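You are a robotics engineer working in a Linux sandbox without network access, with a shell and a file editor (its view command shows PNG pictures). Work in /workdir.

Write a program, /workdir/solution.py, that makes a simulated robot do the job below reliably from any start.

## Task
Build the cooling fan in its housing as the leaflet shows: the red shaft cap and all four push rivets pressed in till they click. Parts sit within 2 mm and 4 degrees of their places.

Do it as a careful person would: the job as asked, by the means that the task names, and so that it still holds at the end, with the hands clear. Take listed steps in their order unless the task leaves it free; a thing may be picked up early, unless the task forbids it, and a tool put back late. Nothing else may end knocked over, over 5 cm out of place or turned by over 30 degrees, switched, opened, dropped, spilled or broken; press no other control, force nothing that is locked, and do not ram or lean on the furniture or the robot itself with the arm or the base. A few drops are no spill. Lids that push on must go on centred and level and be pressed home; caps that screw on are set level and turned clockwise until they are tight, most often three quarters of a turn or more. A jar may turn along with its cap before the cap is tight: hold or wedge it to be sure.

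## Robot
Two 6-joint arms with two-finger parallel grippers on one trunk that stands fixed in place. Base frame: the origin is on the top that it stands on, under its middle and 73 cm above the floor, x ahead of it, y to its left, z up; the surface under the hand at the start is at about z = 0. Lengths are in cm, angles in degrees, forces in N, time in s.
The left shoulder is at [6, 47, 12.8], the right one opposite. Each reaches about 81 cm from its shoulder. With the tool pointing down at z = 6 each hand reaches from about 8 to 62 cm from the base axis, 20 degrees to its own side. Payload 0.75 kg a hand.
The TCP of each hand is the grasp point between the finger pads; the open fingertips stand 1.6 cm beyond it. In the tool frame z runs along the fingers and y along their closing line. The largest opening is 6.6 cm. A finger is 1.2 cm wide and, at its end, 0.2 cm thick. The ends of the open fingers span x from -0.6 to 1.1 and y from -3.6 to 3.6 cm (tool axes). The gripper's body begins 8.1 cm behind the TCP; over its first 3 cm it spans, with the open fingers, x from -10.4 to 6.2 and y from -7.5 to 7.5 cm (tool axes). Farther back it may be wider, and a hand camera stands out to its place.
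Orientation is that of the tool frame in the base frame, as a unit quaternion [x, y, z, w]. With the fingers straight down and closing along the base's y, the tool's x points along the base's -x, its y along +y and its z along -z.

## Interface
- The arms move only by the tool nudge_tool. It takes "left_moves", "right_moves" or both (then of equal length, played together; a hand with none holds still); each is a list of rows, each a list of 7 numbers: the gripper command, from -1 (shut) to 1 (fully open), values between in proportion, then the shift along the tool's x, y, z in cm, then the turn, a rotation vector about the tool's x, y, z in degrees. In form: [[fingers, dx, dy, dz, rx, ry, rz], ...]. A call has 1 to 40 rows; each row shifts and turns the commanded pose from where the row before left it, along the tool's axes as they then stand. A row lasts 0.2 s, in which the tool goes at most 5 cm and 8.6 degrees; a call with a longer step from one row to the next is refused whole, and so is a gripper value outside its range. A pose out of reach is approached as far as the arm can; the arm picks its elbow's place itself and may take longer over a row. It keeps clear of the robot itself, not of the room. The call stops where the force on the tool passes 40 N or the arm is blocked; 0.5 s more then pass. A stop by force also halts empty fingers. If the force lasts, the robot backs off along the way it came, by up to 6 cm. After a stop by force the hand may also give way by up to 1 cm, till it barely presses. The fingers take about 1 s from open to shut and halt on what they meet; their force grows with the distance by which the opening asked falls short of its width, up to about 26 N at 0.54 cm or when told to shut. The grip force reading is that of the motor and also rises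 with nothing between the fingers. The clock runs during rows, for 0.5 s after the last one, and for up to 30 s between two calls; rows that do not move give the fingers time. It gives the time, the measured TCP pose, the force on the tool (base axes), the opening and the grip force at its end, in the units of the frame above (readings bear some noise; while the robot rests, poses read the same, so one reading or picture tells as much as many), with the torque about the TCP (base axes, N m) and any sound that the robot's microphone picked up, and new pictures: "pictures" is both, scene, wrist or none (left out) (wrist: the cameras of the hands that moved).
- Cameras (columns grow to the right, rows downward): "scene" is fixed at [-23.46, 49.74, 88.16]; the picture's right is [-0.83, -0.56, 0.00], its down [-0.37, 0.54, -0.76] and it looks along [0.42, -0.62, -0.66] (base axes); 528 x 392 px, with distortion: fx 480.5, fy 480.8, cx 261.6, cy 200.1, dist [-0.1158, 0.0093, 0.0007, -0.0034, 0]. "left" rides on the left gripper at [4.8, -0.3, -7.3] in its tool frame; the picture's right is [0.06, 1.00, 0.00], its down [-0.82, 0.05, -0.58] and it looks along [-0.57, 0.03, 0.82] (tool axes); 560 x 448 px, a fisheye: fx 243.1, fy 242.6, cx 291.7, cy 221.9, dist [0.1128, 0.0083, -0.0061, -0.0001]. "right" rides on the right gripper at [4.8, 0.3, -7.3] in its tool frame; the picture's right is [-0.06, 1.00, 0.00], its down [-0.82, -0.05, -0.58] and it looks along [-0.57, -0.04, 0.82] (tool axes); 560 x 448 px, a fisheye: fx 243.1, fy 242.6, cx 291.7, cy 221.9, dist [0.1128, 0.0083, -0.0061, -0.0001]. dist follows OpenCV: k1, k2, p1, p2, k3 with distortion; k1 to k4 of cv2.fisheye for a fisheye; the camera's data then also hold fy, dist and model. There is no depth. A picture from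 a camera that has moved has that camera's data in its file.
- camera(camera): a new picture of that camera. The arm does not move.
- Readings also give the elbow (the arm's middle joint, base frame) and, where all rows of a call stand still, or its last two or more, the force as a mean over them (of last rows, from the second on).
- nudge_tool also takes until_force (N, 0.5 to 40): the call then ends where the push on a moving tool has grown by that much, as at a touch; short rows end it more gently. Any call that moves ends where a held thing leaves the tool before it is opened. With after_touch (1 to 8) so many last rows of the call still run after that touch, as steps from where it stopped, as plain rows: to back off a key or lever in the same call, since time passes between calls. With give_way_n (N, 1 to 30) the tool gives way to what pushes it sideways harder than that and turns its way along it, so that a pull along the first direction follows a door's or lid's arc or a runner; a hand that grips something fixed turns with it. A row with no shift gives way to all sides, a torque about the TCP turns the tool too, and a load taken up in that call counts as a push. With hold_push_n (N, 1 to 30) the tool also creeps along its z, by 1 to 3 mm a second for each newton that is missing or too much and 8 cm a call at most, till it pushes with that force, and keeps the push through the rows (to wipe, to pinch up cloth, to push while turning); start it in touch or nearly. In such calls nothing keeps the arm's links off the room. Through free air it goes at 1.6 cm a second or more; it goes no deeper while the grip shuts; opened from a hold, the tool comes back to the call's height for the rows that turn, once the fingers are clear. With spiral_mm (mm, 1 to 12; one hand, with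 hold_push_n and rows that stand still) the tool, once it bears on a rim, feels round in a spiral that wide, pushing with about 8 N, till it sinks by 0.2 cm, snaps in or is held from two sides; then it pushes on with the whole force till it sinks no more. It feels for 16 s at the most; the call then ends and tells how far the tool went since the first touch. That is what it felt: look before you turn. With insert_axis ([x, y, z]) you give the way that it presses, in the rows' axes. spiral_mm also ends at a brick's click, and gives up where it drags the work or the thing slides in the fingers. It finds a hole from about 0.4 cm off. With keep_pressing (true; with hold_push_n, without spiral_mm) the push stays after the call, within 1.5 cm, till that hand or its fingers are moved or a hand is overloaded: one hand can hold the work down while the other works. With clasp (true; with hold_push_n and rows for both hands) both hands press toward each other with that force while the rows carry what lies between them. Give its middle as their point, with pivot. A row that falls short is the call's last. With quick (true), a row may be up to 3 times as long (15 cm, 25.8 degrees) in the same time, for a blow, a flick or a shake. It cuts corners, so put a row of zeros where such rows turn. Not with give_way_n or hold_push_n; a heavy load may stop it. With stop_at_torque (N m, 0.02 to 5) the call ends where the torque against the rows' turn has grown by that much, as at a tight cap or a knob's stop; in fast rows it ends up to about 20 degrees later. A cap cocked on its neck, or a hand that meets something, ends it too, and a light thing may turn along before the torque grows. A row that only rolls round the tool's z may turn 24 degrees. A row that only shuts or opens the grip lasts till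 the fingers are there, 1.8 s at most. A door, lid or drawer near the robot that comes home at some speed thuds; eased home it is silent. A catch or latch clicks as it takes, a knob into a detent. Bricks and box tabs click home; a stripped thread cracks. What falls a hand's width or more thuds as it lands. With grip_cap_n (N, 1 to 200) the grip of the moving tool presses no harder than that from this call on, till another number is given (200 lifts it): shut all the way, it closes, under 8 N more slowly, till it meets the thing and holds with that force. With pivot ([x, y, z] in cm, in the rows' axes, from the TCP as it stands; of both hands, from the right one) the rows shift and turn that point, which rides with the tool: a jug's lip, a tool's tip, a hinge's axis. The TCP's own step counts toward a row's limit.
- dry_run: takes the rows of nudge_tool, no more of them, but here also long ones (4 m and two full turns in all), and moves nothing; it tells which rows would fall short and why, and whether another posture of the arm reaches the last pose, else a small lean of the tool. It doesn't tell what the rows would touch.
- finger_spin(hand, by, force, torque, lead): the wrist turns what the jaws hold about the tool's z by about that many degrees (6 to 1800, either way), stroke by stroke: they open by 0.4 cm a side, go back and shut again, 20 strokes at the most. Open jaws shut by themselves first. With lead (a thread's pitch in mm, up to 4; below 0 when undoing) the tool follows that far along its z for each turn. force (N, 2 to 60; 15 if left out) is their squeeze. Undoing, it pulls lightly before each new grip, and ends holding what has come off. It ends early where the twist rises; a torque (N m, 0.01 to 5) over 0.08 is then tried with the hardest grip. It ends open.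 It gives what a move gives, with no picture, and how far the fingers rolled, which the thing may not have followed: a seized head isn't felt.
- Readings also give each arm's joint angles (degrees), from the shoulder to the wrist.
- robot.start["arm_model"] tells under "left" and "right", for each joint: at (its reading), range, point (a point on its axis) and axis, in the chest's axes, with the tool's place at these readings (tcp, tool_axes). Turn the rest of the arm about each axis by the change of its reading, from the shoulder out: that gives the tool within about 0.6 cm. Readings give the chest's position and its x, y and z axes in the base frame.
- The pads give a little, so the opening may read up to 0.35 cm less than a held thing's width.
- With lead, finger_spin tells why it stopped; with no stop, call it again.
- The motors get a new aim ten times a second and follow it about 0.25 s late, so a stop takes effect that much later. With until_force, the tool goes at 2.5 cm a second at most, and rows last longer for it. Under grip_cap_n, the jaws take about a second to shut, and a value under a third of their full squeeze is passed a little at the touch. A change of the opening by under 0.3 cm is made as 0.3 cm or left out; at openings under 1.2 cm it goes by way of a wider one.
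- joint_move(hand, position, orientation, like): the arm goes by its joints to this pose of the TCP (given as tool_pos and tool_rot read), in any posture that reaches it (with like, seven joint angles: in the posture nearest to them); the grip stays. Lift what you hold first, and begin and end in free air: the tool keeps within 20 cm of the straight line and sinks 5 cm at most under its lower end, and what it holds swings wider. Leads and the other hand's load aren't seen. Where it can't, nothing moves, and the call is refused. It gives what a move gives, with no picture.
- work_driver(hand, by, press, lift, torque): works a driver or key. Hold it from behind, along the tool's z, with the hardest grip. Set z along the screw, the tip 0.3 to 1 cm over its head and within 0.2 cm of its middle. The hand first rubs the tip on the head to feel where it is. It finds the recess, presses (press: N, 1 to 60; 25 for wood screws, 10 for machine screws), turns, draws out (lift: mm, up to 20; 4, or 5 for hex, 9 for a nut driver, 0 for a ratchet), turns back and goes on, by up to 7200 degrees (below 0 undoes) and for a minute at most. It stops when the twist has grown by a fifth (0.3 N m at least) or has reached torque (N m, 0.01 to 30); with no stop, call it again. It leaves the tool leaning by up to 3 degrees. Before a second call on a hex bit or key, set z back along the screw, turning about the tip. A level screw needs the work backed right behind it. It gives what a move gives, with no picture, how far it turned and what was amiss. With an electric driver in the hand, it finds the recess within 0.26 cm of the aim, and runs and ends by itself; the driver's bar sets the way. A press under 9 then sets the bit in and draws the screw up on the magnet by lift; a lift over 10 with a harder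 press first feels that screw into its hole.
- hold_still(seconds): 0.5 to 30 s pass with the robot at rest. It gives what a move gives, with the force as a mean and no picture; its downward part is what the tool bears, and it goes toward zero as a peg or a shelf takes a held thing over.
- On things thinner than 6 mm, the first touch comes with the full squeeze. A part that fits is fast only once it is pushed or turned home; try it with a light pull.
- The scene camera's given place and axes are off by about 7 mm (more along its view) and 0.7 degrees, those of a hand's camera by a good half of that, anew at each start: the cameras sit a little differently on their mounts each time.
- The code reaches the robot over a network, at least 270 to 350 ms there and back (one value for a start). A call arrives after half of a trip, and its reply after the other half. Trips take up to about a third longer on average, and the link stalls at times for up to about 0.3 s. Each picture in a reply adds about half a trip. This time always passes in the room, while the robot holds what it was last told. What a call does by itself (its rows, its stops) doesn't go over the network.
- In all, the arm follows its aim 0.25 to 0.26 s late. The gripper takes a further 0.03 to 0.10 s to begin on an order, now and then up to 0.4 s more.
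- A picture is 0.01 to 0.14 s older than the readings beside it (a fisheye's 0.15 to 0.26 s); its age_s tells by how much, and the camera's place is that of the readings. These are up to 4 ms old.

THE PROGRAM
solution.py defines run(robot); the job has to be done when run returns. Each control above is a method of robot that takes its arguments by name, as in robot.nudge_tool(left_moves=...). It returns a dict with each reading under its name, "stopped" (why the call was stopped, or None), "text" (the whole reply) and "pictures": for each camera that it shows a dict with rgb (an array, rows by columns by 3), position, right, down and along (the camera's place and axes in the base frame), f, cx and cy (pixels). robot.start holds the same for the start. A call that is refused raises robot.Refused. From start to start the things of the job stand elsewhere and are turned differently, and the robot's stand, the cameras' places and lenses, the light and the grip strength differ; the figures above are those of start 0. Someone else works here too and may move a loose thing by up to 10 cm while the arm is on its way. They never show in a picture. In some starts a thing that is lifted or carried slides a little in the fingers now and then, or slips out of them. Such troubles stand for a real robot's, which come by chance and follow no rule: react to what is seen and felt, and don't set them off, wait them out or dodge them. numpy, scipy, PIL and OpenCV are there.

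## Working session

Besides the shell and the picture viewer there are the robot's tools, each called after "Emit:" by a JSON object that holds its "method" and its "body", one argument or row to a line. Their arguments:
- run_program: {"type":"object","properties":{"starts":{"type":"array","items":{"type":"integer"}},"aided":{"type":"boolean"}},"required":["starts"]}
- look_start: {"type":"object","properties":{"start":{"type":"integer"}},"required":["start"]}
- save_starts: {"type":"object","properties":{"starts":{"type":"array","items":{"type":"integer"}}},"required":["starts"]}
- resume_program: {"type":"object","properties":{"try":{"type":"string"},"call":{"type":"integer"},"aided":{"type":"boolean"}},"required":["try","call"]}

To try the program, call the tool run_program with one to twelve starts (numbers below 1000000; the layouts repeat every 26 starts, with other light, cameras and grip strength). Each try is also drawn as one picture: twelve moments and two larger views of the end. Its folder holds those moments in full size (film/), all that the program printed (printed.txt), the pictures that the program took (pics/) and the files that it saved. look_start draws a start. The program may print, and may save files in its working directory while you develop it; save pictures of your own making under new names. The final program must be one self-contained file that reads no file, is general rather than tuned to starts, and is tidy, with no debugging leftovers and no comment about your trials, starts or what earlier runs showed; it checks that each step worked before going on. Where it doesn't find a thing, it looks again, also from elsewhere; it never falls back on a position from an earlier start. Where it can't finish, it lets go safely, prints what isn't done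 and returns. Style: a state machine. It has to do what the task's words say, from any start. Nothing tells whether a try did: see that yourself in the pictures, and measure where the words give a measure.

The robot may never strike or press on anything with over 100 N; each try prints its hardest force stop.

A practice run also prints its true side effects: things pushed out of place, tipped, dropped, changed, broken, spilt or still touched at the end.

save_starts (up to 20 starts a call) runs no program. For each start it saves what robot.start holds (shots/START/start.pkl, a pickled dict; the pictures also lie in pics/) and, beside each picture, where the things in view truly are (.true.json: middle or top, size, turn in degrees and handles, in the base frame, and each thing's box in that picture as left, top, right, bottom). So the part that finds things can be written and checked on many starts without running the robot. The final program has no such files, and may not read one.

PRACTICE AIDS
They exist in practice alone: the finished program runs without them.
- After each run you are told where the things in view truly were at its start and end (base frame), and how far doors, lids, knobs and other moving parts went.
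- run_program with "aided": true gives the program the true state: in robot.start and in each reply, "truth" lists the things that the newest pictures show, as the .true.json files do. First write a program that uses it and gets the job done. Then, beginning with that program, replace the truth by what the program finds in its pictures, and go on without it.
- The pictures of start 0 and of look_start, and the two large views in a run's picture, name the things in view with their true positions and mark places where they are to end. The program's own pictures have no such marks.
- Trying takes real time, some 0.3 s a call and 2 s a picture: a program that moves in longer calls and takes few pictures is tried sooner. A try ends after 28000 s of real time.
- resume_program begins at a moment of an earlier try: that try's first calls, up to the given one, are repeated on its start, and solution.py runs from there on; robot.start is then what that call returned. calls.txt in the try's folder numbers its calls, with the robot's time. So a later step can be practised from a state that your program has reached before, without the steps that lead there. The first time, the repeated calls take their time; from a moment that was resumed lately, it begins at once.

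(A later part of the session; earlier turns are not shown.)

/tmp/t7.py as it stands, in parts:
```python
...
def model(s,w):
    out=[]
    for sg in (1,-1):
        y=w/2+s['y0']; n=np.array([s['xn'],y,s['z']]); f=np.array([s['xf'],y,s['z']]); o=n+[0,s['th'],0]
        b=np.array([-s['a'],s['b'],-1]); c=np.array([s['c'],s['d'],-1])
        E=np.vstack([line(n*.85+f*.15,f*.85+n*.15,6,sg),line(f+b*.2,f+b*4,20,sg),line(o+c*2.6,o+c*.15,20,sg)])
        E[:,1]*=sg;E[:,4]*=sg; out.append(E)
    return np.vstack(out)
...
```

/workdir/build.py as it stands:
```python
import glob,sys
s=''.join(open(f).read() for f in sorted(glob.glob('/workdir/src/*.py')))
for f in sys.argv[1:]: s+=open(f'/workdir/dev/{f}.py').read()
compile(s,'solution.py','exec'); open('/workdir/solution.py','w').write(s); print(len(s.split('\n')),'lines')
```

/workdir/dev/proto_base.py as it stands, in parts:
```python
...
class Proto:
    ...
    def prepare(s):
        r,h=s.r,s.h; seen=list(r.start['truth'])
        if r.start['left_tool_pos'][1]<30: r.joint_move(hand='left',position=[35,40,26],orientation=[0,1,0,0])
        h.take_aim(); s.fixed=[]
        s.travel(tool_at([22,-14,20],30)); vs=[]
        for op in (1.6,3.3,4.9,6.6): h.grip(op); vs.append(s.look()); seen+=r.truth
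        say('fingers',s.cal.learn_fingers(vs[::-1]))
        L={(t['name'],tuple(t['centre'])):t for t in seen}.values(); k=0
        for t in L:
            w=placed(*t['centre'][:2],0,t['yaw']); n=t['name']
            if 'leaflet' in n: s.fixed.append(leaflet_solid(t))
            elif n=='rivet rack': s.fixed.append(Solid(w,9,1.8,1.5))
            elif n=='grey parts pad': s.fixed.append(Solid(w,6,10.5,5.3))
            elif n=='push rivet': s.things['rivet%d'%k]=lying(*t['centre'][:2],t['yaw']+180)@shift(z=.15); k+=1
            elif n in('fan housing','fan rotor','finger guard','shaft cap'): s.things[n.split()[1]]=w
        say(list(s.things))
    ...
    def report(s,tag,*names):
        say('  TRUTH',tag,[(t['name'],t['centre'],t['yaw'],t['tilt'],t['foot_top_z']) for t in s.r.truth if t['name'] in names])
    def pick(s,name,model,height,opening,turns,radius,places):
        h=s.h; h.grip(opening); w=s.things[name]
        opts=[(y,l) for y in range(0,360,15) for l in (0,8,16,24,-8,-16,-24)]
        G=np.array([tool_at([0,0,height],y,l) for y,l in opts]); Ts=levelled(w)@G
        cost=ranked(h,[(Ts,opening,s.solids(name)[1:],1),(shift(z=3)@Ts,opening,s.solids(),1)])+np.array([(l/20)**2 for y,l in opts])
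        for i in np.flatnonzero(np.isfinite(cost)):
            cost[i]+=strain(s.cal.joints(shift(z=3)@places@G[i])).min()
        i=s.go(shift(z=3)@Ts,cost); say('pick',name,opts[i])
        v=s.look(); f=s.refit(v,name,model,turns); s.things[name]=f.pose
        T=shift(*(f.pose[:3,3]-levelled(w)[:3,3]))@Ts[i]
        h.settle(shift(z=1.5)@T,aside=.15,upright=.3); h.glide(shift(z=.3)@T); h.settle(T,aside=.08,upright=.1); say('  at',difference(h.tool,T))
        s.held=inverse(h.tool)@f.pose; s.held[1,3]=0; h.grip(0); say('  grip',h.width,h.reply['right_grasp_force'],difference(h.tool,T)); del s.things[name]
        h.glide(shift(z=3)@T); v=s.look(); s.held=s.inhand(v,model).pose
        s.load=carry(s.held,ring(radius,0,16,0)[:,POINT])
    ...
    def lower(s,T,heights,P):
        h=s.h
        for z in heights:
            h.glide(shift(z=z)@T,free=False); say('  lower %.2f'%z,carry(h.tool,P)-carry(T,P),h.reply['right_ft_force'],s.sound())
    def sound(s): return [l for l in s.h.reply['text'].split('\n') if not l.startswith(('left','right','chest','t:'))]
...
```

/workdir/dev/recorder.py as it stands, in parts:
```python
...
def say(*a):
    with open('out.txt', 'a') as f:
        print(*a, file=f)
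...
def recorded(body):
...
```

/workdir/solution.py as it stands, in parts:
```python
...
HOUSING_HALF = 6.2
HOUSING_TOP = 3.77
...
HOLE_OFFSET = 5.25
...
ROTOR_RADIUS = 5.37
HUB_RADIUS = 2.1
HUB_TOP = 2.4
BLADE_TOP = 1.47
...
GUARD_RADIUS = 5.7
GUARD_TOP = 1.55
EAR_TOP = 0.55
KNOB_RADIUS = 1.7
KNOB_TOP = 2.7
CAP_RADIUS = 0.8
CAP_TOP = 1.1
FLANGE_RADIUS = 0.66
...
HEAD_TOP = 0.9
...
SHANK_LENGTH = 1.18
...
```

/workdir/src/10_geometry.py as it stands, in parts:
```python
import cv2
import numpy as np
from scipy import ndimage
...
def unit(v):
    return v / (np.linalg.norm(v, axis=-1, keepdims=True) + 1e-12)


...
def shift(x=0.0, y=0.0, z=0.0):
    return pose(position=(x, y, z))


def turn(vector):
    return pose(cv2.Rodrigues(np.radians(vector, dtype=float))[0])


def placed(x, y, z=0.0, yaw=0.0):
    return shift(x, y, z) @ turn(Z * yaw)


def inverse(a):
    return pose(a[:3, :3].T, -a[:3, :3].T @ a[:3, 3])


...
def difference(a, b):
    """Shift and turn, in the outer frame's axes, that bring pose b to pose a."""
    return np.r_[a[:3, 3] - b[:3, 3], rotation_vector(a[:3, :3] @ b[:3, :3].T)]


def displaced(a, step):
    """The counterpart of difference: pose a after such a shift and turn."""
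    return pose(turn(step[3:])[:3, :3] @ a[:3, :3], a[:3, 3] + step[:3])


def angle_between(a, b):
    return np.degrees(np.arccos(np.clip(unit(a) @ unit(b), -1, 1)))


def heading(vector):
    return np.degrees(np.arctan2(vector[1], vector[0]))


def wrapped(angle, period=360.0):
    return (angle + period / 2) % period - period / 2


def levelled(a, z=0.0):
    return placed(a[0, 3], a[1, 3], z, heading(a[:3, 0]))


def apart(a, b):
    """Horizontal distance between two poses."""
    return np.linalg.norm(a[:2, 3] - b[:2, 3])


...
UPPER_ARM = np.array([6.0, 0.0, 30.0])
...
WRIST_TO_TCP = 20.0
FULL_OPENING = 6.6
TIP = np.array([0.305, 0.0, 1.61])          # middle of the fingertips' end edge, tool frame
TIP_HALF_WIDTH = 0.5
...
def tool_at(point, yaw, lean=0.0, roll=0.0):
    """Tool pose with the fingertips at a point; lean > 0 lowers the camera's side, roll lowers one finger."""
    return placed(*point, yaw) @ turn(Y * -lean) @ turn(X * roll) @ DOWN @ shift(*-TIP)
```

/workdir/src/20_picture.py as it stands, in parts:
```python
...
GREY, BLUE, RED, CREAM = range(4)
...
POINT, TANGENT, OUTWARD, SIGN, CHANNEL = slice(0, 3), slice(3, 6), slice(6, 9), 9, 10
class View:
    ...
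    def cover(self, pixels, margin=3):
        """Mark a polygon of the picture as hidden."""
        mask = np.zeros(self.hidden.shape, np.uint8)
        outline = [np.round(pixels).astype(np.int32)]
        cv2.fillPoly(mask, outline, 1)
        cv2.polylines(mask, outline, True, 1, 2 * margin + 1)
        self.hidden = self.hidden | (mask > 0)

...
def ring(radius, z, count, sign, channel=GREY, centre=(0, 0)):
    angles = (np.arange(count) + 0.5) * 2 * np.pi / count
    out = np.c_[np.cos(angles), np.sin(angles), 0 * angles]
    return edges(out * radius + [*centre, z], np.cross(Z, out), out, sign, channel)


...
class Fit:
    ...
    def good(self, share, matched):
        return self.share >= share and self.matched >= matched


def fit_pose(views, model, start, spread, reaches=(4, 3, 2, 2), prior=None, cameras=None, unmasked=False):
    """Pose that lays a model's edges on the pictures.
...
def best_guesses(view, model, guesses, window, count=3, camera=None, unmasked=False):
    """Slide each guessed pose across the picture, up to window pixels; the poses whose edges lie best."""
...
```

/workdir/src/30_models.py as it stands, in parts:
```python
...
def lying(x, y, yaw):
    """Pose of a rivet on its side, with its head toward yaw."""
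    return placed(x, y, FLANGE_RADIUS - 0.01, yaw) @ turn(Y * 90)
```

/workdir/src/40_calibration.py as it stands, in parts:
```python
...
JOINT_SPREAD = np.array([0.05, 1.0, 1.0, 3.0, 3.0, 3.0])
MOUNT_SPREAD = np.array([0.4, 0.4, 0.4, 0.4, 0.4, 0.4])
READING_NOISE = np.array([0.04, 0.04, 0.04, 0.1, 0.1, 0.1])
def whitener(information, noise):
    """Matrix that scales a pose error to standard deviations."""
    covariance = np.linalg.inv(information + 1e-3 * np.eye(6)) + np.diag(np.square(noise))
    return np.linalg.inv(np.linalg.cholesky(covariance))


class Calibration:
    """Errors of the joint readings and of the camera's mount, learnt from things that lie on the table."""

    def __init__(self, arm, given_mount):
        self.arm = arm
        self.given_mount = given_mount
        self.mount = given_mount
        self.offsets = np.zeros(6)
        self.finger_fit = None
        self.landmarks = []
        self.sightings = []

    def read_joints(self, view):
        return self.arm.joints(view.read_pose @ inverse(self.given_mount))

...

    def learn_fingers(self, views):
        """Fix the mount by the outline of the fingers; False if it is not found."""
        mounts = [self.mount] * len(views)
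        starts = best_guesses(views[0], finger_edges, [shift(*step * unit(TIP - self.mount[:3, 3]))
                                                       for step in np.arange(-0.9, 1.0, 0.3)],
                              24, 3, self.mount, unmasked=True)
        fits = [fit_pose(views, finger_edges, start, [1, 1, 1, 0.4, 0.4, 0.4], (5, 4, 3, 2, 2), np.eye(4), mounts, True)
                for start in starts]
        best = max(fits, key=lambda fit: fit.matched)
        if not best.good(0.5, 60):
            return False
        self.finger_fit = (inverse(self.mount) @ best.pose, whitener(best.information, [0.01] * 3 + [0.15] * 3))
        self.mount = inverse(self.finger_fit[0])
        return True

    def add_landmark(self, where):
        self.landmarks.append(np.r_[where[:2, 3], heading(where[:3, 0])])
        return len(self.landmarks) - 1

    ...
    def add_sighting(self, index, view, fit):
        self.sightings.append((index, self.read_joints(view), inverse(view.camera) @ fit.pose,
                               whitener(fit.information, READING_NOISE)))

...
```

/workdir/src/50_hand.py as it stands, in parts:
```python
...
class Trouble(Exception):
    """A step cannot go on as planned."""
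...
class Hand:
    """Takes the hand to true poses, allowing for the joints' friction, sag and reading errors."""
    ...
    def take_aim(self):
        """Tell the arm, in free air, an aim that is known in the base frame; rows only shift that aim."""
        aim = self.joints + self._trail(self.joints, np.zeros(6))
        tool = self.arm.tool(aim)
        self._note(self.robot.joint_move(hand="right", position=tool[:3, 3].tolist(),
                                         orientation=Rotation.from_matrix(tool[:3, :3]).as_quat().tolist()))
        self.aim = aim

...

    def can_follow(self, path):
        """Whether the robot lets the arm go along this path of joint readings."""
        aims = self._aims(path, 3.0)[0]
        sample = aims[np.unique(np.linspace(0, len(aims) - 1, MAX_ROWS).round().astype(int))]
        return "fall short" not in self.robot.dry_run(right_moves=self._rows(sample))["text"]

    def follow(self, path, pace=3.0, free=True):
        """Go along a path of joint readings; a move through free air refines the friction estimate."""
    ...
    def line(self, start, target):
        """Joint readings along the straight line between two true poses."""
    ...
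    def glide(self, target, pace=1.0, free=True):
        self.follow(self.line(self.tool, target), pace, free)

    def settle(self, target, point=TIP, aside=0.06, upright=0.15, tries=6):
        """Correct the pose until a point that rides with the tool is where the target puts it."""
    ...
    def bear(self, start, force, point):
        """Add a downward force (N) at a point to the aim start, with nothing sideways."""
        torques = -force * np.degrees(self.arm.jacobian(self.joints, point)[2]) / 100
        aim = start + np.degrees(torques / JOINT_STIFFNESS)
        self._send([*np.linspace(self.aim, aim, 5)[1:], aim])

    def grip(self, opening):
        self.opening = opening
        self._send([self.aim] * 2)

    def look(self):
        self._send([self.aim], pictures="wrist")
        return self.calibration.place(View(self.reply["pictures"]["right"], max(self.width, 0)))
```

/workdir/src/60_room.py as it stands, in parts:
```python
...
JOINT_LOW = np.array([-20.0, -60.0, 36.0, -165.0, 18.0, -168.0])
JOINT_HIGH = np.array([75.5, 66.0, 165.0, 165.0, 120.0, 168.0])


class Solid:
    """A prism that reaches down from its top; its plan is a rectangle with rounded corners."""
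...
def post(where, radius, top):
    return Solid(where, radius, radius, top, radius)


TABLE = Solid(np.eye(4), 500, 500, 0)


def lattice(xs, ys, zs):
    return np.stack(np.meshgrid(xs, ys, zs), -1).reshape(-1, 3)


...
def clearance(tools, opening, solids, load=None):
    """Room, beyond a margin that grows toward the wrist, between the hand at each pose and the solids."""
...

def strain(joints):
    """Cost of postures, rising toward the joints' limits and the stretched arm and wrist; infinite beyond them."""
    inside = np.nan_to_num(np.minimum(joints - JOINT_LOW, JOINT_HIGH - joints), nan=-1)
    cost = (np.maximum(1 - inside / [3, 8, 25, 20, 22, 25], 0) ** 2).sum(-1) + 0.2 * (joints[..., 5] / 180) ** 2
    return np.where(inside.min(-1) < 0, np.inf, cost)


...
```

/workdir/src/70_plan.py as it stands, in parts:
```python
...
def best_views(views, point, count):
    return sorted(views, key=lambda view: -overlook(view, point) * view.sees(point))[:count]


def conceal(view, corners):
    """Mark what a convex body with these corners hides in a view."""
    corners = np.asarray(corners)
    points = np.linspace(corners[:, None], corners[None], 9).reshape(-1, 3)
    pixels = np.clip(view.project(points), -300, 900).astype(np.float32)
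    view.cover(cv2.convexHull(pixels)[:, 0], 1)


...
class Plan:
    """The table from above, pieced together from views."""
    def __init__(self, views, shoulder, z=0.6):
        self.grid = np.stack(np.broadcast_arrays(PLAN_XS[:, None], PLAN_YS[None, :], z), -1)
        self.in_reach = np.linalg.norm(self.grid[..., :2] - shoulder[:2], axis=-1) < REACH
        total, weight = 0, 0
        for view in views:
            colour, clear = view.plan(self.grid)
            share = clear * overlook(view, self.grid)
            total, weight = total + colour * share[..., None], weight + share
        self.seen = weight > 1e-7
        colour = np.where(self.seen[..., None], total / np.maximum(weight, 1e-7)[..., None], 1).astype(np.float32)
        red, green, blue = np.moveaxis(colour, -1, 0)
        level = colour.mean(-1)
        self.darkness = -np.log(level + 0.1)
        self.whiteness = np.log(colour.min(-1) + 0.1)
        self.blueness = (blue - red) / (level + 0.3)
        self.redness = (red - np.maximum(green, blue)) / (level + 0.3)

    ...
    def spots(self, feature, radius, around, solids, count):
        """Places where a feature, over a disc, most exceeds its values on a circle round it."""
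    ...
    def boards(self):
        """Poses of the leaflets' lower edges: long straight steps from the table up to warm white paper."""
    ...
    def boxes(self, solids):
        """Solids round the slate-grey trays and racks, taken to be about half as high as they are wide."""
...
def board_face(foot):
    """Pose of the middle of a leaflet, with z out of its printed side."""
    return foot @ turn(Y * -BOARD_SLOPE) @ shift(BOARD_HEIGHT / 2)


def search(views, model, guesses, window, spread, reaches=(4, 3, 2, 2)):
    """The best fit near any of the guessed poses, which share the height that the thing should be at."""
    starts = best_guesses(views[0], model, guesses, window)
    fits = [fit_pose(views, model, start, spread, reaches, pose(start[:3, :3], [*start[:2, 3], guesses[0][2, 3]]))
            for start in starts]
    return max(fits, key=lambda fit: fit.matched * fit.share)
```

```bash
cd /workdir && python - <<'E'
p='src/40_calibration.py'; s=open(p).read()
a=s.index("    def add_landmark")
s=s[:a]+'''    def add_sighting(self, view, fit):
        """Learn from a fit of the housing, forgetting earlier sightings if it has been moved since."""
        self.sightings.append((self.read_joints(view), inverse(view.camera) @ fit.pose,
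                               whitener(fit.information, READING_NOISE)))
        housing, misfit = self._solve(fit.pose)
        while misfit > 7 and len(self.sightings) > 1:
            del self.sightings[0]
            housing, misfit = self._solve(fit.pose)
        return housing

    def _solve(self, housing):
        def residuals(values):
            mount = displaced(self.given_mount, values[6:12])
            standing = placed(values[12], values[13], 0, values[14])
            parts = [values[:6] / JOINT_SPREAD, values[6:12] / MOUNT_SPREAD,
                     self.finger_fit[1] @ difference(mount @ self.finger_fit[0], np.eye(4))]
            for joints, seen, weight in self.sightings:
                parts.append(weight @ difference(self.arm.tool(joints + values[:6]) @ mount @ seen, standing))
            return np.concatenate(parts)

        start = np.r_[self.offsets, difference(self.mount, self.given_mount), housing[:2, 3], heading(housing[:3, 0])]
        result = least_squares(residuals, start, loss="soft_l1", f_scale=2.0, max_nfev=20)
        self.offsets = result.x[:6]
        self.mount = displaced(self.given_mount, result.x[6:12])
        misfit = np.linalg.norm(result.fun[18:].reshape(-1, 6), axis=1).max()
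        return placed(result.x[12], result.x[13], 0, result.x[14]), misfit
'''
s=s.replace("        self.landmarks = []\n","").replace("learnt from things that lie on the table","learnt from the fingers and the housing")
open(p,'w').write(s)

p='src/60_room.py'; s=open(p).read()
s=s.replace('''JOINT_HIGH = np.array([75.5, 66.0, 165.0, 165.0, 120.0, 168.0])
''','''JOINT_HIGH = np.array([75.5, 66.0, 165.0, 165.0, 120.0, 168.0])
SIDE_ROOM = 10.5                            # the arm keeps within this much to the right of its shoulder
''')
s=s.replace('''TABLE = Solid(np.eye(4), 500, 500, 0)
''','''TABLE = Solid(np.eye(4), 500, 500, 0)
CLUTTER = Solid(np.eye(4), 500, 500, 3.2)   # stands for loose things that may have been moved
''')
a=s.index("def strain")
s=s[:a]+'''def elbow_room(joints):
    """How far the upper arm, when it leans back, stays inside the room at the side."""
    swing, lean = np.radians(joints[..., 0]), np.radians(joints[..., 1])
    return SIDE_ROOM + UPPER_ARM[2] * np.sin(lean) * np.sin(swing) - 3 * np.abs(np.sin(swing)) - 4 * np.cos(swing)


def leeway(joints):
    """How far each joint, and the elbow, is inside its limits; negative out of reach."""
    inside = np.minimum(joints - JOINT_LOW, JOINT_HIGH - joints)
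    return np.nan_to_num(np.concatenate([inside, elbow_room(joints)[..., None]], -1), nan=-99)


def strain(joints):
    """Cost of postures, rising toward the limits and the stretched arm and wrist; infinite beyond them."""
    inside = leeway(joints)
    cost = (np.maximum(1 - inside / [3, 8, 25, 20, 22, 25, 2], 0) ** 2).sum(-1) + 0.2 * (joints[..., 5] / 180) ** 2
    return np.where(inside.min(-1) < 0, np.inf, cost)


def awkwardness(calibration, tools, opening, solids, wanted, load=None):
    """Cost of tool poses: the arm's strain, and how far they fall short of the room wanted."""
    cost = strain(calibration.joints(tools))
    possible = np.isfinite(cost)
    if possible.any():
        room = clearance(tools[possible], opening, solids, load)
        cost[possible] += np.where(room < -0.25, np.inf, 2 * np.maximum(1 - room / wanted, 0) ** 2)
    return cost


def raised(calibration, joints, level, pull):
    """The posture with the fingertips at least at a level, drawn toward the middle of the arm's reach."""
    tool = calibration.tool(joints)
    rise = max(level - carry(tool, TIP)[2], 0)
    outward = (carry(tool, -WRIST_TO_TCP * Z) - calibration.arm.shoulder) * [1, 1, 0]
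    drawn = unit(outward) * np.clip(36 - np.linalg.norm(outward), -pull * rise, pull * rise)
    return calibration.joints(shift(*drawn + Z * rise) @ tool)


def routes(calibration, start, end, opening, solids, load=None):
    """Paths of joint readings, lowest first, that keep clear of the solids but for their two ends."""
    for level, pull in ((0, 0), (6, 0), (9, 0), (9, 0.8), (12, 0), (12, 0.8), (16, 0.8), (21, 0.8), (26, 0.8)):
        corners = np.array([start, raised(calibration, start, level, pull), raised(calibration, end, level, pull), end])
        if leeway(corners[1:3]).min() < min(leeway(start).min() - 1, -4):
            continue
        path = np.vstack([np.linspace(a, b, int(np.abs(b - a).max() / 2) + 2) for a, b in zip(corners, corners[1:])])
        tools = np.array([calibration.tool(joints) for joints in path])
        room = clearance(tools, opening, solids, load)
        needed = [room[k] - 0.15 + 0.25 * np.linalg.norm(tools[:, :3, 3] - tools[k, :3, 3], axis=1) for k in (0, -1)]
        elbow = elbow_room(path)
        if (room >= np.minimum(np.min(needed, axis=0), 1.5)).all() and elbow.min() >= min(elbow[0], 0) - 0.3:
            yield corners[np.r_[False, np.abs(np.diff(corners, axis=0)).max(1) > 1e-6] | [False, False, False, True]]
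'''
open(p,'w').write(s)
E
cat > src/75_parts.py <<'E'


# ---------------------------------------------------------------------------
# The loose parts: how each is recognised, held and fitted
# ---------------------------------------------------------------------------


@dataclass(frozen=True, eq=False)
class Grip:
    tool: np.ndarray            # the tool's pose, in the frame of the place where the part lies
    opening: float
    width: float                # what the fingers read when they hold the part
    cost: float = 0.0
    fits: bool = True           # whether the part can be put into the fan in this grip


@dataclass(frozen=True, eq=False)
class Part:
    name: str
    edges: Callable             # its edge model
    rest: np.ndarray            # its pose, in the frame of the place where it lies
    posts: tuple                # (x, y, radius, top) of the posts that stand for it there
    spot: tuple                 # the plan's feature that sets it off, its radius and that of its surround
    headings: Sequence          # turns worth trying when it is looked for
    grips: Sequence
    held_edges: Callable        # what is seen of it in the hand
    play: tuple                 # how far it may lie from where it is expected in the hand
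    seat: float                 # the height of its underside in the finished fan
    seat_turns: Sequence        # the turns in which it fits there
    nose: float                 # how far it reaches below its underside
    lifts: tuple                # heights over the seat at which it is lined up
    steps: tuple                # heights over the seat by which it is let down
    slack: float                # the height over the seat under which it has gone in
    snaps: bool
    release: float              # the opening that lets go of it in the fan


def round_grips(height, opening, width):
    return [Grip(tool_at([0, 0, height], yaw, lean), opening, width, (lean / 20) ** 2)
            for yaw in range(0, 360, 15) for lean in (0, 8, 16, 24, -8, -16, -24)]


def rivet_grips():
    """Grips from above, across the head or, where room is short, from end to end."""
    grips = []
    for yaws, middle, opening, width, cost in (((0, 180), -0.2, 2.2, 1.2, 0.0), ((90, 270), 0.44, 2.9, 2.05, 0.8)):
        for yaw, lean, roll in product(yaws, (0, 10, 20, 30, -10, -20, -30), (0, 7, 14, -7, -14)):
            low = TIP_HALF_WIDTH * np.sin(np.radians(abs(lean))) + opening / 2 * np.sin(np.radians(abs(roll)))
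            if low < 0.33:
                grips.append(Grip(tool_at([middle, 0, 0.19 + low], yaw, lean, roll), opening, width,
                                  cost + (lean / 25) ** 2 + (roll / 12) ** 2, fits=False))
    return grips


LEANING_GRIP = Grip(tool_at([-0.08, 0, 0.58], 0, 54), 2.2, 1.2)     # from behind the head, to set the rivet upright
HOLES = [turn(Z * 90 * k)[:3, :3] @ [HOLE_OFFSET, HOLE_OFFSET, 0] for k in range(4)]

ROTOR = Part("rotor", rotor_edges, np.eye(4), ((0, 0, ROTOR_RADIUS, BLADE_TOP), (0, 0, HUB_RADIUS, HUB_TOP)),
             ("darkness", 4.5, 6.5), range(-25, 26, 5), round_grips(1.8, 5.6, 4.08),
             rotor_edges, (0.3, 0.1, 0.3, 2, 4, 2), ROTOR_SEAT, range(0, 360, 15), 0.0,
             (4.1, 3.6), (3.1, 2.7, 2.2, 1.0, 0.4, 0.0, -0.25), 0.45, False, 5.2)
CAP = Part("shaft cap", cap_edges, np.eye(4), ((0, 0, CAP_RADIUS, CAP_TOP),),
           ("redness", 0.7, 1.5), (0,), round_grips(0.35, 2.6, 1.5),
           cap_edges, (0.2, 0.1, 0.1, 0.5, 1.5, 0.1), CAP_SEAT, range(0, 360, 15), 0.0,
           (1.5, 1.05), (0.7, 0.35, 0.1), 0.45, True, 2.6)
GUARD = Part("finger guard", guard_edges, np.eye(4),
             ((0, 0, GUARD_RADIUS, GUARD_TOP), (0, 0, KNOB_RADIUS, KNOB_TOP), *((x, y, 1.0, EAR_TOP) for x, y, _ in HOLES)),
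             ("blueness", 5.0, 7.5), range(-44, 45, 4), round_grips(1.95, 5.0, 3.16),
             guard_edges, (0.3, 0.1, 0.3, 2, 4, 2), GUARD_SEAT, range(0, 360, 90), 0.0,
             (1.8, 1.3), (0.9, 0.6, 0.3, 0.0, -0.3), 0.25, False, 4.4)
RIVET = Part("push rivet", rivet_edges, lying(0.3, 0, 180), ((0, 0, 0.85, 1.3), (1.0, 0, 0.45, 0.9)),
             ("whiteness", 0.5, 1.3), range(-180, 180, 15), rivet_grips(),
             head_edges, (0.3, 0.2, 0.01, 0.01, 0.01, 0.01), RIVET_SEAT, range(0, 360, 4), SHANK_LENGTH,
             (1.9, 1.5), (1.1, 0.8, 0.5, 0.3), 0.85, True, 1.9)


class Thing:
    """A part that lies on the table."""

    def __init__(self, part, where, share=1.0):
        self.part = part
        self.share = share
        self.put(where)

    def put(self, where):
        place = where @ inverse(self.part.rest)
        self.place = levelled(place, place[2, 3])

    @property
    def pose(self):
        return self.place @ self.part.rest

    @property
    def solids(self):
        return [post(self.place @ shift(x, y), radius, top) for x, y, radius, top in self.part.posts]


def locate(part, views, place, window):
    """The best fit of a part that lies on the table near a place."""
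    guesses = [place @ turn(Z * angle) @ part.rest for angle in part.headings]
    return search(views, part.edges, guesses, window, (1, 1, 0.12, 0.7, 0.7, 12), (4, 3, 2, 2) if window > 5 else (3, 2, 2))
E
cat > src/80_job.py <<'E'


# ---------------------------------------------------------------------------
# The job, as a state machine
# ---------------------------------------------------------------------------

LOOKOUTS = [(15, 27, -22), (60, 27, -22), (72, 38, 0), (42, 38, 0), (10, 38, 0), (25, 48, 15), (50, 48, 15), (72, 48, 15)]
LOOKOUT_HEIGHT = 22.0                       # each lookout: the arm's swing, its reach and the hand's lean
HOVER = 3.0
SIGHTINGS = 9
MAX_TROUBLES = 30
MAX_FRUITLESS_SURVEYS = 4
NUDGES = [(0, 0), (0, 0), (0.13, 0), (-0.13, 0), (0, 0.13), (0, -0.13)]


class State(Enum):
    PREPARE = auto()        # move the left hand out of the way
    LEARN_FINGERS = auto()  # find the right hand's fingers in its camera
    SURVEY = auto()         # look over the table and find the housing
    CIRCLE = auto()         # look at the housing from all round; this also calibrates the arm
    MAP = auto()            # find the loose parts and whatever is in the way
    CHOOSE = auto()         # take up the leaflet's next step
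    APPROACH = auto()       # hover over the part and see exactly how it lies
    GRASP = auto()
    SET_DOWN = auto()       # lay the part where it can be taken again in a better grip
    CARRY = auto()
    ALIGN = auto()
    INSERT = auto()
    PRESS = auto()          # press the held part until it clicks
    RELEASE = auto()
    CHECK = auto()          # see that the part sits in the fan
    PUSH_HOME = auto()      # press a part that has not clicked with the shut fingertips
    RECOVER = auto()
    FINISH = auto()
    DONE = auto()


class Job:
    def __init__(self, robot):
        self.robot = robot
        self.hand = Hand(robot)
        self.calibration = self.hand.calibration
        self.shoulder = self.hand.arm.shoulder
        self.structure = [post(np.eye(4), 5, 100), post(shift(*self.shoulder[:2]), 11, 10),
                          Solid(shift(y=self.shoulder[1] - SIDE_ROOM - 50), 500, 50, 100)]
        self.calibrated = False
        self.views = []
        self.boards = []
        self.boxes = []
        self.fan = None
        self.loose = []
        self.fitted = []
        self.empty_holes = list(HOLES)
        self.thing = self.grip = self.held = self.seat = self.hole = self.goal = None
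        self.clicks_before = 0
        self.surveys = self.fruitless = self.troubles = self.tries = self.looks = 0

    def run(self):
        state = State.PREPARE
        while state is not State.DONE:
            try:
                state = getattr(self, state.name.lower())()
            except (Trouble, self.robot.Refused) as trouble:
                print(f"{state.name}: {trouble}")
                self.troubles += 1
                state = State.RECOVER if self.troubles < MAX_TROUBLES else State.FINISH

    # ----- what is known -----

    @property
    def next_part(self):
        steps = [ROTOR, CAP, GUARD] + [RIVET] * len(HOLES)
        return steps[len(self.fitted)] if len(self.fitted) < len(steps) else None

    @property
    def fan_edges(self):
        return guarded_edges if GUARD in self.fitted else frame_edges if self.fitted else housing_edges

    @property
    def clicked(self):
        return self.hand.clicks > self.clicks_before

    def fan_solids(self):
        if self.fan is None:
            return []
        solids = [Solid(self.fan, HOUSING_HALF, HOUSING_HALF, HOUSING_TOP), post(self.fan, CAP_RADIUS, CAP_SEAT + CAP_TOP)]
        if GUARD in self.fitted:
            solids += [post(self.fan, GUARD_RADIUS, GUARD_SEAT + GUARD_TOP), post(self.fan, KNOB_RADIUS, GUARD_SEAT + KNOB_TOP)]
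            solids += [post(self.fan @ shift(*hole), FLANGE_RADIUS, RIVET_SEAT + HEAD_TOP)
                       for hole in HOLES if not any(hole is empty for empty in self.empty_holes)]
        return solids

    def fixtures(self):
        """What stands fixed; until the leaflets are found, one is taken to stand right behind the housing."""
        feet = self.boards or ([] if self.fan is None else [shift(self.fan[0, 3] + 8, self.fan[1, 3])])
        leaflets = [Solid(board_face(foot), BOARD_HEIGHT / 2, BOARD_WIDTH / 2, 0) for foot in feet]
        return self.structure + leaflets + self.boxes

    def solids(self, fan=True):
        """Everything on the table but the part at hand."""
        loose = [solid for thing in self.loose if thing is not self.thing for solid in thing.solids]
        return self.fixtures() + loose + (self.fan_solids() if fan else [])

    def load(self):
        """Points on the outside of the held part, in the tool frame."""
        if self.held is None:
            return None
        part = self.thing.part
        outline = [ring(radius, z, 12, 0, centre=(x, y))[:, POINT] for x, y, radius, top in part.posts for z in (0, top)]
        return carry(self.held @ inverse(part.rest), np.vstack(outline))

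    def nose(self):
        return carry(self.held, -Z * self.thing.part.nose)

    def height_over_seat(self):
        return (carry(self.hand.tool, self.nose()) - carry(self.goal, self.nose()))[2]

    def holds(self):
        return self.held is not None and abs(self.hand.width - self.grip.width) < 0.4

    # ----- moving and looking -----

    def awkwardness(self, tools, opening, solids, wanted, load=None):
        return awkwardness(self.calibration, tools, opening, solids, wanted, load)

    def detour(self, tools):
        return np.nan_to_num(np.linalg.norm(self.calibration.joints(tools) - self.hand.joints, axis=-1)) / 400

    def travel(self, tools, costs):
        """Go to the cheapest of these poses that the arm can get to; its index."""
        solids = self.solids() + [CLUTTER] + (self.thing.solids if self.thing in self.loose else [])
        for index in np.argsort(costs)[:min(np.isfinite(costs).sum(), 12)]:
            end = self.calibration.joints(tools[index])
            for path in islice(routes(self.calibration, self.hand.joints, end, self.hand.opening, solids, self.load()), 2):
                if self.hand.can_follow(path):
                    self.hand.follow(path, 2.5)
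                    return index
        raise Trouble("there is no clear way to go")

    def go_to_lookout(self, swing, reach, lean):
        tools = np.array([placed(*self.shoulder[:2], 0, swing - less) @ tool_at([reach, 0, LOOKOUT_HEIGHT], 0, lean)
                          for less in (0, 4, 8)])
        self.travel(tools, np.arange(len(tools)))

    def lift(self, rise=HOVER):
        """Raise the hand straight up, or, at the end of its reach, up and inward."""
        try:
            path = self.hand.line(self.hand.tool, shift(z=rise) @ self.hand.tool)
        except Trouble:
            path = [raised(self.calibration, self.hand.joints, carry(self.hand.tool, TIP)[2] + rise, 0.8)]
        self.hand.follow(np.array(path), 1.0)

    def find_fan(self, views):
        """Search the views for the housing, by whatever has been put into it last."""
        feature, radius, around, z = (("blueness", 5.0, 7.5, 4.5) if GUARD in self.fitted else
                                      ("darkness", 4.5, 6.5, 2.5) if self.fitted else ("redness", 2.2, 3.5, 0.8))
        plan = Plan(views, self.shoulder, z)
        count, window, spread = (2, 16, (1, 1, 0.15, 0.5, 0.5, 10)) if self.calibrated else (1, 30, (2, 2, 2, 4, 4, 10))
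        before = 0 if self.fan is None else heading(self.fan[:3, 0])
        fits = [search(best_views(views, np.r_[spot, 3], count), self.fan_edges,
                       [placed(*spot, 0, before + angle) for angle in range(-42, 46, 6)], window, spread, (6, 4, 3, 2, 2))
                for spot in plan.spots(getattr(plan, feature), radius, around, self.structure, 8)]
        fits = [fit for fit in fits if fit.good(0.6, 80)]
        return levelled(max(fits, key=lambda fit: fit.matched * fit.share).pose) if fits else None

    def fit_fan(self, view):
        """The fan's pose near where it was last seen."""
        starts = [self.fan, *best_guesses(view, self.fan_edges, [self.fan @ turn(Z * angle) for angle in (-2, 0, 2)], 8, 1)]
        fits = [fit_pose([view], self.fan_edges, start, (0.2, 0.2, 0.1, 0.25, 0.25, 0.7), (3, 2, 2), self.fan)
                for start in starts]
        return max(fits, key=lambda fit: fit.matched)

    def fit_held(self, view):
        """See how the part sits in the fingers, and mask it in the view."""
        part = self.thing.part
        axes = pose(turn(Y * np.degrees(np.arctan2(self.held[0, 2], self.held[2, 2])))[:3, :3], self.held[:3, 3])
        camera, expected = inverse(axes) @ self.calibration.mount, inverse(axes) @ self.held
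        unmasked = part is RIVET
        starts = [expected, *best_guesses(view, part.held_edges, [expected], 12, 1, camera, unmasked)]
        fit = max((fit_pose([view], part.held_edges, start, part.play, (4, 3, 2, 2), expected, [camera], unmasked)
                   for start in starts), key=lambda fit: fit.matched)
        if not fit.good(0.45, 9):
            raise Trouble(f"the {part.name} is not seen in the fingers")
        self.held = axes @ fit.pose
        if part is GUARD:
            blue = view.channels[BLUE] > 0.12 * (view.channels[GREY] + 0.3)
            view.hidden = view.hidden | ndimage.binary_dilation(blue, np.ones((5, 5)))
        else:
            pixels = view.pixels(carry(inverse(self.calibration.mount), self.load()))
            view.cover(cv2.convexHull(pixels.astype(np.float32))[:, 0], 2)

    def let_down(self, goal, heights):
        """Lower the held part by steps, but not on once it has met something."""
        self.goal = goal
        for height in heights:
            self.hand.glide(shift(z=height) @ goal, free=False)
            if self.clicked or self.height_over_seat() > height + 0.4:
                break

    def press_until_click(self, point, forces):
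        start = self.hand.aim
        for force in forces:
            if self.clicked:
                break
            self.hand.bear(start, force, point)
        self.hand.bear(start, 0, point)

    # ----- the states -----

    def prepare(self):
        if self.robot.start["left_tool_pos"][1] < 30:
            self.robot.joint_move(hand="left", position=[35, 40, 26], orientation=[0, 1, 0, 0])
        self.hand.take_aim()
        return State.LEARN_FINGERS

    def learn_fingers(self):
        self.go_to_lookout(64 - 17 * (self.troubles % 4), 36, -5)
        views = []
        for opening in (1.6, 3.3, 4.9, FULL_OPENING):
            self.hand.grip(opening)
            views.insert(0, self.hand.look())
        if not self.calibration.learn_fingers(views):
            raise Trouble("the fingers are not seen clearly")
        return State.SURVEY

    def survey(self):
        if self.fruitless >= MAX_FRUITLESS_SURVEYS:
            return State.FINISH
        self.fruitless += 1
        self.hand.grip(FULL_OPENING)
        self.views = []
        for swing, reach, lean in LOOKOUTS:
            self.go_to_lookout(swing - (0, 7, 3, 11)[self.surveys % 4], reach - (0, 0, 3)[self.surveys % 3], lean)
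            self.views.append(self.hand.look())
        self.surveys += 1
        fan = self.find_fan(self.views)
        if fan is None:
            return State.SURVEY
        self.fan = fan
        return State.CIRCLE

    def circle(self):
        centre = self.fan[:3, 3] + 2.5 * Z
        tools = np.array([tool_at(centre, yaw + 7 * self.surveys, lean) @ shift(*TIP - [1.5, 0, 10.5])
                          for yaw in range(0, 360, 20) for lean in (-35, -20, 0, 20, 35)])
        costs = self.awkwardness(tools, FULL_OPENING, self.solids() + [CLUTTER], 3)
        postures = np.nan_to_num(self.calibration.joints(tools)) * [1, 1, 1, 1.5, 1, 0.6]
        novelty = 100 - np.abs(postures[:, [3, 5]]).sum(1)
        for count in range(2 * SIGHTINGS):
            index = self.travel(tools, costs - novelty / 25)
            away = np.linalg.norm(postures - postures[index], axis=1)
            novelty = np.minimum(novelty, away) if count else away
            view = self.hand.look()
            self.views.append(view)
            rough = len(self.calibration.sightings) < 2
            guesses = [self.fan @ placed(0, 0, z, angle) for z, angle in
                       (product((0, -1.5, 1.5), range(-8, 9, 4)) if rough else product((0,), (-2, 0, 2)))]
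            fit = search([view], self.fan_edges, guesses, 50 if rough else 20, (2, 2, 2, 4, 4, 6), (6, 4, 3, 2, 2))
            if not fit.good(0.6, 80):
                return State.SURVEY
            if self.calibrated:
                self.fan = levelled(fit.pose)
            else:
                self.fan = self.calibration.add_sighting(view, fit)
                self.calibrated = len(self.calibration.sightings) >= SIGHTINGS
            if self.calibrated and count >= 3:
                return State.MAP
        raise Trouble("the housing's sightings do not agree")

    def map(self):
        views = [self.calibration.place(view) for view in self.views]
        self.boards = self.boards or Plan(views, self.shoulder).boards()
        for view in views:
            conceal(view, carry(self.fan, lattice([-HOUSING_HALF, HOUSING_HALF], [-HOUSING_HALF, HOUSING_HALF], [0, HOUSING_TOP])))
            for foot in self.boards:
                conceal(view, carry(board_face(foot), lattice(np.array([-1, 1]) * BOARD_HEIGHT / 2, np.array([-1, 1]) * BOARD_WIDTH / 2, [0])))
        plan = Plan(views, self.shoulder)
        self.loose, self.boxes, self.thing = [], [], None
        for part in (ROTOR, GUARD):
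            self.loose += self.find_loose(part, plan, views, int(part not in self.fitted))
        self.boxes = plan.boxes(self.solids() + [post(thing.place, 8.4, 3) for thing in self.loose if thing.part is GUARD])
        self.loose += self.find_loose(CAP, plan, views, int(CAP not in self.fitted))
        self.loose += self.find_loose(RIVET, plan, views, len(self.empty_holes))
        return State.CHOOSE

    def find_loose(self, part, plan, views, count):
        if not count:
            return []
        feature, radius, around = part.spot
        small = radius < 1
        fits = [locate(part, best_views(views, np.r_[spot, 0.6], 1 if small else 2), placed(*spot), 5 if small else 16)
                for spot in plan.spots(getattr(plan, feature), radius, around, self.solids(), 2 + count + 4 * small)]
        things = []
        for fit in sorted(fits, key=lambda fit: -fit.share * min(fit.matched, 40)):
            thing = Thing(part, fit.pose, fit.share)
            if fit.good(0.55 if self.fruitless < 2 else 0.42, 20) and all(apart(thing.place, other.place) > 2.2 for other in things):
                things.append(thing)
        return things[:count]

    def choose(self):
        part = self.next_part
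        if part is None:
            return State.FINISH
        self.thing = next((thing for thing in self.loose if thing.part is part), None)
        self.looks = 0
        return State.SURVEY if self.thing is None else State.APPROACH

    def grip_costs(self, grips):
        place, solids = self.thing.place, self.solids()
        costs = np.array([grip.cost for grip in grips])
        for opening in {grip.opening for grip in grips}:
            chosen = [index for index, grip in enumerate(grips) if grip.opening == opening]
            tools = np.array([place @ grips[index].tool for index in chosen])
            costs[chosen] += self.awkwardness(tools, opening, solids, 0.7)
            costs[chosen] += self.awkwardness(shift(z=HOVER) @ tools, opening, solids, 1.0)
        return costs

    def approach(self):
        thing, part = self.thing, self.thing.part
        hovers = np.array([shift(z=HOVER) @ thing.place @ grip.tool for grip in part.grips])
        costs = self.grip_costs(part.grips) + self.detour(hovers)
        if part is not RIVET:
            seats = np.array([self.fan @ placed(0, 0, part.seat + part.lifts[0], angle) for angle in part.seat_turns])
            costs += [strain(self.calibration.joints(seats @ grip.tool)).min() for grip in part.grips]
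        if not np.isfinite(costs).any():
            self.loose.remove(thing)
            raise Trouble(f"there is no room to take the {part.name}")
        self.hand.grip(part.grips[np.argmin(costs)].opening)
        self.grip = part.grips[self.travel(hovers, costs)]
        fit = locate(part, [self.hand.look()], thing.place, 16)
        if not fit.good(0.6, 25):
            self.loose.remove(thing)
            return State.CHOOSE
        before = thing.place
        thing.put(fit.pose)
        self.looks += 1
        if self.looks < 3 and (apart(before, thing.place) > 0.8 or angle_between(before[:3, 0], thing.place[:3, 0]) > 12):
            return State.APPROACH
        if part is RIVET and self.grip_costs([LEANING_GRIP])[0] < 1.35:
            self.grip = LEANING_GRIP
            self.travel([shift(z=2) @ thing.place @ self.grip.tool], [0])
        return State.GRASP

    def grasp(self):
        hand, thing = self.hand, self.thing
        target = thing.place @ self.grip.tool
        if hand.opening != self.grip.opening:
            hand.grip(self.grip.opening)
        hand.settle(shift(z=1.4) @ target, aside=0.12, upright=0.3)
        hand.glide(shift(z=0.3) @ target)
        hand.settle(target, aside=0.08, upright=0.1, tries=4)
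        self.held = inverse(hand.tool) @ thing.pose
        self.held[1, 3] = 0
        self.loose.remove(thing)
        self.seat, self.tries, self.clicks_before = None, 0, hand.clicks
        hand.grip(0)
        if self.holds():
            self.lift()
        if not self.holds():
            raise Trouble(f"the {thing.part.name} is not in the fingers")
        if not self.grip.fits:
            return State.SET_DOWN
        self.fruitless = 0
        if thing.part is not RIVET:
            self.fit_held(hand.look())
        return State.CARRY

    def set_down(self):
        thing, part, solids = self.thing, self.thing.part, self.solids()
        places = np.array([placed(x, y, 0, yaw) for x in range(14, 45, 3) for y in range(-42, -5, 3) for yaw in range(0, 360, 20)])
        tools = places @ part.rest @ inverse(self.held)
        costs = self.awkwardness(tools, self.grip.opening, solids, 3, self.load()) + self.detour(tools)
        costs += np.linalg.norm(places[:, :2, 3] - self.hand.tool[:2, 3], axis=1) / 100
        if part is RIVET:
            costs += self.awkwardness(places @ LEANING_GRIP.tool, LEANING_GRIP.opening, solids, 3)
        index = self.travel(shift(z=2) @ tools, costs)
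        self.let_down(tools[index], (0.4, 0.1, -0.1))
        thing.put(self.hand.tool @ self.held)
        self.hand.grip(self.grip.opening)
        self.held = None
        self.loose.insert(0, thing)
        self.lift()
        return State.CHOOSE

    def carry(self):
        part = self.thing.part
        if part is RIVET:
            self.hole = max(self.empty_holes, key=lambda hole: np.linalg.norm(carry(self.fan, hole) - self.shoulder))
        middle = self.hole if part is RIVET else np.zeros(3)
        seats = np.array([placed(*middle + Z * part.seat, angle) for angle in part.seat_turns])
        tools, solids = self.fan @ seats @ inverse(self.held), self.solids(fan=part is RIVET)
        above = shift(z=part.lifts[0] + 1.5) @ tools
        costs = (self.awkwardness(shift(z=0.4) @ tools, self.hand.width + 0.3, solids, 0.2 if part is RIVET else 1)
                 + self.awkwardness(above, part.release, solids, 1) + self.detour(above))
        self.seat = seats[self.travel(above, costs)]
        return State.ALIGN

    def align(self):
        part = self.thing.part
        for lift in part.lifts:
            view = self.hand.look()
            self.fit_held(view)
            fit = self.fit_fan(view)
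            if not fit.good(0.5, 10):
                self.fan_lost = True
                raise Trouble("the housing is not where it was")
            self.fan = levelled(fit.pose)
            self.goal = shift(*NUDGES[self.tries % len(NUDGES)]) @ fit.pose @ self.seat @ inverse(self.held)
            self.hand.settle(shift(z=lift) @ self.goal, self.nose())
        return State.INSERT

    def insert(self):
        part = self.thing.part
        self.let_down(self.goal, part.steps)
        if self.clicked or self.height_over_seat() < part.slack:
            return State.PRESS if part.snaps else State.RELEASE
        self.tries += 1
        self.hand.glide(shift(z=part.lifts[0]) @ self.goal, free=False)
        return State.ALIGN if self.tries < len(NUDGES) else State.SET_DOWN

    def press(self):
        self.press_until_click(self.nose(), (3, 6, 9, 12, 15, 19, 23))
        return State.RELEASE

    def release(self):
        self.hand.grip(self.thing.part.release)
        self.held = None
        self.lift()
        return State.CHECK

    def check(self):
        part = self.thing.part
        view = self.hand.look()
        fit = self.fit_fan(view)
        if fit.good(0.5, 30):
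            self.fan = levelled(fit.pose)
        seat = self.fan @ self.seat
        guesses = [seat @ turn(Z * angle) for angle in (part.headings if part is ROTOR else (0,))]
        fit = search([view], part.held_edges, guesses, 6, (0.3, 0.3, 0.3, 2, 2, 5), (3, 2, 2))
        there = fit.good(0.45, 10) and apart(fit.pose, seat) < 0.4
        if part.snaps and there and not self.clicked:
            return State.PUSH_HOME
        if not (there or part.snaps and self.clicked):
            print(f"CHECK: the {part.name} is not in its place")
            return State.SURVEY
        self.fitted.append(part)
        if part is RIVET:
            self.empty_holes = [hole for hole in self.empty_holes if hole is not self.hole]
        return State.CHOOSE

    def push_home(self):
        top = carry(self.fan @ self.seat, Z * (HEAD_TOP if self.thing.part is RIVET else CAP_TOP))
        options = list(product(range(0, 360, 15), (0, 8, -8)))
        tools = np.array([tool_at(top, yaw, lean) for yaw, lean in options])
        self.hand.grip(0)
        costs = self.awkwardness(tools, 0, self.solids(fan=False), 1) + self.detour(tools) + [abs(lean) / 8 for _, lean in options]
        target = tools[self.travel(shift(z=HOVER) @ tools, costs)]
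        self.hand.settle(shift(z=1.3) @ target)
        for height in (0.8, 0.5, 0.2):
            self.hand.glide(shift(z=height) @ target, free=False)
        self.press_until_click(TIP, (4, 8, 12, 16, 20, 25, 30))
        self.lift()
        self.hand.grip(self.thing.part.release)
        if not self.clicked:
            raise Trouble(f"the {self.thing.part.name} does not click")
        return State.CHECK

    def recover(self):
        if self.held is not None and self.seat is not None and self.clicked:
            return State.RELEASE
        lost = self.held is not None and not self.holds()
        if lost:
            self.held = None
            self.hand.grip(self.grip.opening)
        if carry(self.hand.tool, TIP)[2] < 10:
            self.lift(2)
        self.hand.take_aim()
        if self.calibration.finger_fit is None:
            return State.LEARN_FINGERS
        if self.held is not None:
            return State.SET_DOWN
        return State.SURVEY

    def finish(self):
        try:
            if self.holds():
                self.set_down()
            self.go_to_lookout(*LOOKOUTS[4])
        except (Trouble, self.robot.Refused) as trouble:
            print(f"FINISH: {trouble}")
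        missing = [part.name for part in (ROTOR, CAP, GUARD) if part not in self.fitted]
        missing += [f"{len(self.empty_holes)} of the {len(HOLES)} push rivets"] * bool(self.empty_holes)
        print("Not fitted: " + ", ".join(missing) + "." if missing else "The fan is built.")
        return State.DONE


def run(robot):
    Job(robot).run()
E
python - <<'E'
p='/workdir/src/10_geometry.py'; s=open(p).read()
s=s.replace("import cv2\n","from dataclasses import dataclass\nfrom enum import Enum, auto\nfrom itertools import islice, product\nfrom typing import Callable, Sequence\n\nimport cv2\n",1)
open(p,'w').write(s)
E
cat > dev/trace.py <<'E'


def _trace():
    G = globals(); ctx = {}
    def where(): return len(ctx['r'].log) - 1
    def f2(f): return '%d %.2f' % (f.matched, f.share)
    def wrap(owner, name, after, before=None):
        f = owner[name] if isinstance(owner, dict) else getattr(owner, name)
        def g(*a, **k):
            pre = before(*a, **k) if before else None
            out = f(*a, **k); after(out, pre, *a, **k); return out
        if isinstance(owner, dict): owner[name] = g
        else: setattr(owner, name, g)
    seen = []
    def truth():
        for t in ctx['r'].truth or []:
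            key = (t['name'], *t['centre'], t['yaw'], t['tilt'])
            if not any(o[0] == key[0] and np.linalg.norm(np.subtract(o[1:4], key[1:4])) < .25 and abs(wrapped(o[4] - key[4])) < 3 and abs(o[5] - key[5]) < 2 for o in seen):
                seen.append(key)
                if t['name'].split()[-1] in ('housing', 'rotor', 'guard', 'cap', 'rivet') or where() > 80: say('   T', *key, t['foot_top_z'])
    for st in State:
        if st is State.DONE: continue
        def mk(st, f):
            def g(s):
                ctx['j'] = s; ctx['st'] = st; say(where(), st.name, s.thing.part.name if s.thing else '', 't=%.0f' % s.hand.reply['t'])
                try: return f(s)
                except Trouble as e: say('  !! TROUBLE', where(), e, '| width', s.hand.width, '|', sound(s.hand)); raise
                finally: truth()
            return g
        setattr(Job, st.name.lower(), mk(st, getattr(Job, st.name.lower())))
    def sound(h): return [l for l in h.reply['text'].split('\n') if not l.startswith(('left', 'right', 'chest', 't:'))]
    wrap(Job, 'travel', lambda i, p, s, tools, costs: ctx['st'].name in ('SURVEY', 'CIRCLE') or say('  go', where(), s.hand.joints.round(), 'cost %.2f/%.2f' % (costs[i], np.min(costs)), 'miss', difference(s.hand.tool, tools[i])[:3]))
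    wrap(Hand, 'can_follow', lambda ok, p, h, path: ok or say('  dry_run:', ctx['r'].log[-1][2]['text'][:200]))
    wrap(Calibration, 'learn_fingers', lambda ok, p, c, v: say('  fingers', ok, difference(c.mount, c.given_mount)))
    wrap(Calibration, '_solve', lambda o, p, c, h: (o[1] > 4 or len(c.sightings) == 9) and say('  solve', len(c.sightings), '%.1f' % o[1], c.offsets, o[0][:2, 3]))
    wrap(Job, 'find_fan', lambda o, p, s, v: say('  fan', None if o is None else (o[:2, 3], round(heading(o[:3, 0])))))
    wrap(Job, 'find_loose', lambda o, p, s, part, *a: say('  found', part.name, ['%.1f %.1f %d %.2f' % (*t.place[:2, 3], heading(t.place[:3, 0]), t.share) for t in o]))
    wrap(Job, 'map', lambda o, p, s: say('  boards', ['%.1f %.1f %.0f' % (*b[:2, 3], heading(b[:3, 0])) for b in s.boards], 'boxes', ['%.1f %.1f %.1f %.1f' % (*inverse(b.to_local)[:2, 3], *b.core) for b in s.boxes]))
    def srch(f, p, views, model, guesses, *a):
        if ctx['st'].name in ('APPROACH', 'CHECK') or (ctx['st'].name == 'CIRCLE' and f.share < .8):
            say('  search', where(), model.__name__, f2(f), 'at', f.pose[:3, 3], 'd', difference(f.pose, guesses[len(guesses) // 2]))
    wrap(G, 'search', srch)
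    def fp(f, *a, **k): ctx.setdefault('fits', []).append(f)
    wrap(G, 'fit_pose', fp)
    wrap(Job, 'fit_fan', lambda f, p, s, v: say('  fit_fan', where(), f2(f), difference(f.pose, s.fan)))
    wrap(Job, 'fit_held', lambda o, p, s, v: say('  held', where(), [f2(f) for f in ctx['fits'][-2:]], difference(s.held, p), 'w', s.hand.width), lambda s, v: s.held.copy())
    wrap(Hand, 'settle', lambda o, n, h, target, point=TIP, **k: say('  settled', where() - n, carry(h.tool, point) - carry(target, point), difference(h.tool, target)[3:]), lambda *a, **k: where())
    def gl(o, p, h, target, pace=1.0, free=True):
        j = ctx['j']
        if not free and j.held is not None: say('  lower', where(), '%.2f' % (carry(target, j.nose()) - carry(j.goal, j.nose()))[2], carry(h.tool, j.nose()) - carry(j.goal, j.nose()), h.reply['right_ft_force'], *sound(h))
    wrap(Hand, 'glide', gl)
    def br(o, p, h, start, force, point):
        j = ctx['j']; say('  bear', force, carry(h.tool, point) - (carry(j.goal, point) if j.held is not None else 0), h.reply['right_ft_force'], *sound(h))
    wrap(Hand, 'bear', br)
    wrap(Hand, 'grip', lambda o, p, h, op: op == 0 and say('  grip', where(), h.width, h.reply['right_grasp_force']))
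    def body(r):
        ctx['r'] = r; t = time.process_time(); Job(r).run(); say('END', where(), 'cpu %.0f' % (time.process_time() - t))
    return recorded(body)
run = _trace()
E
python build.py recorder trace
```

```text
1734 lines
```

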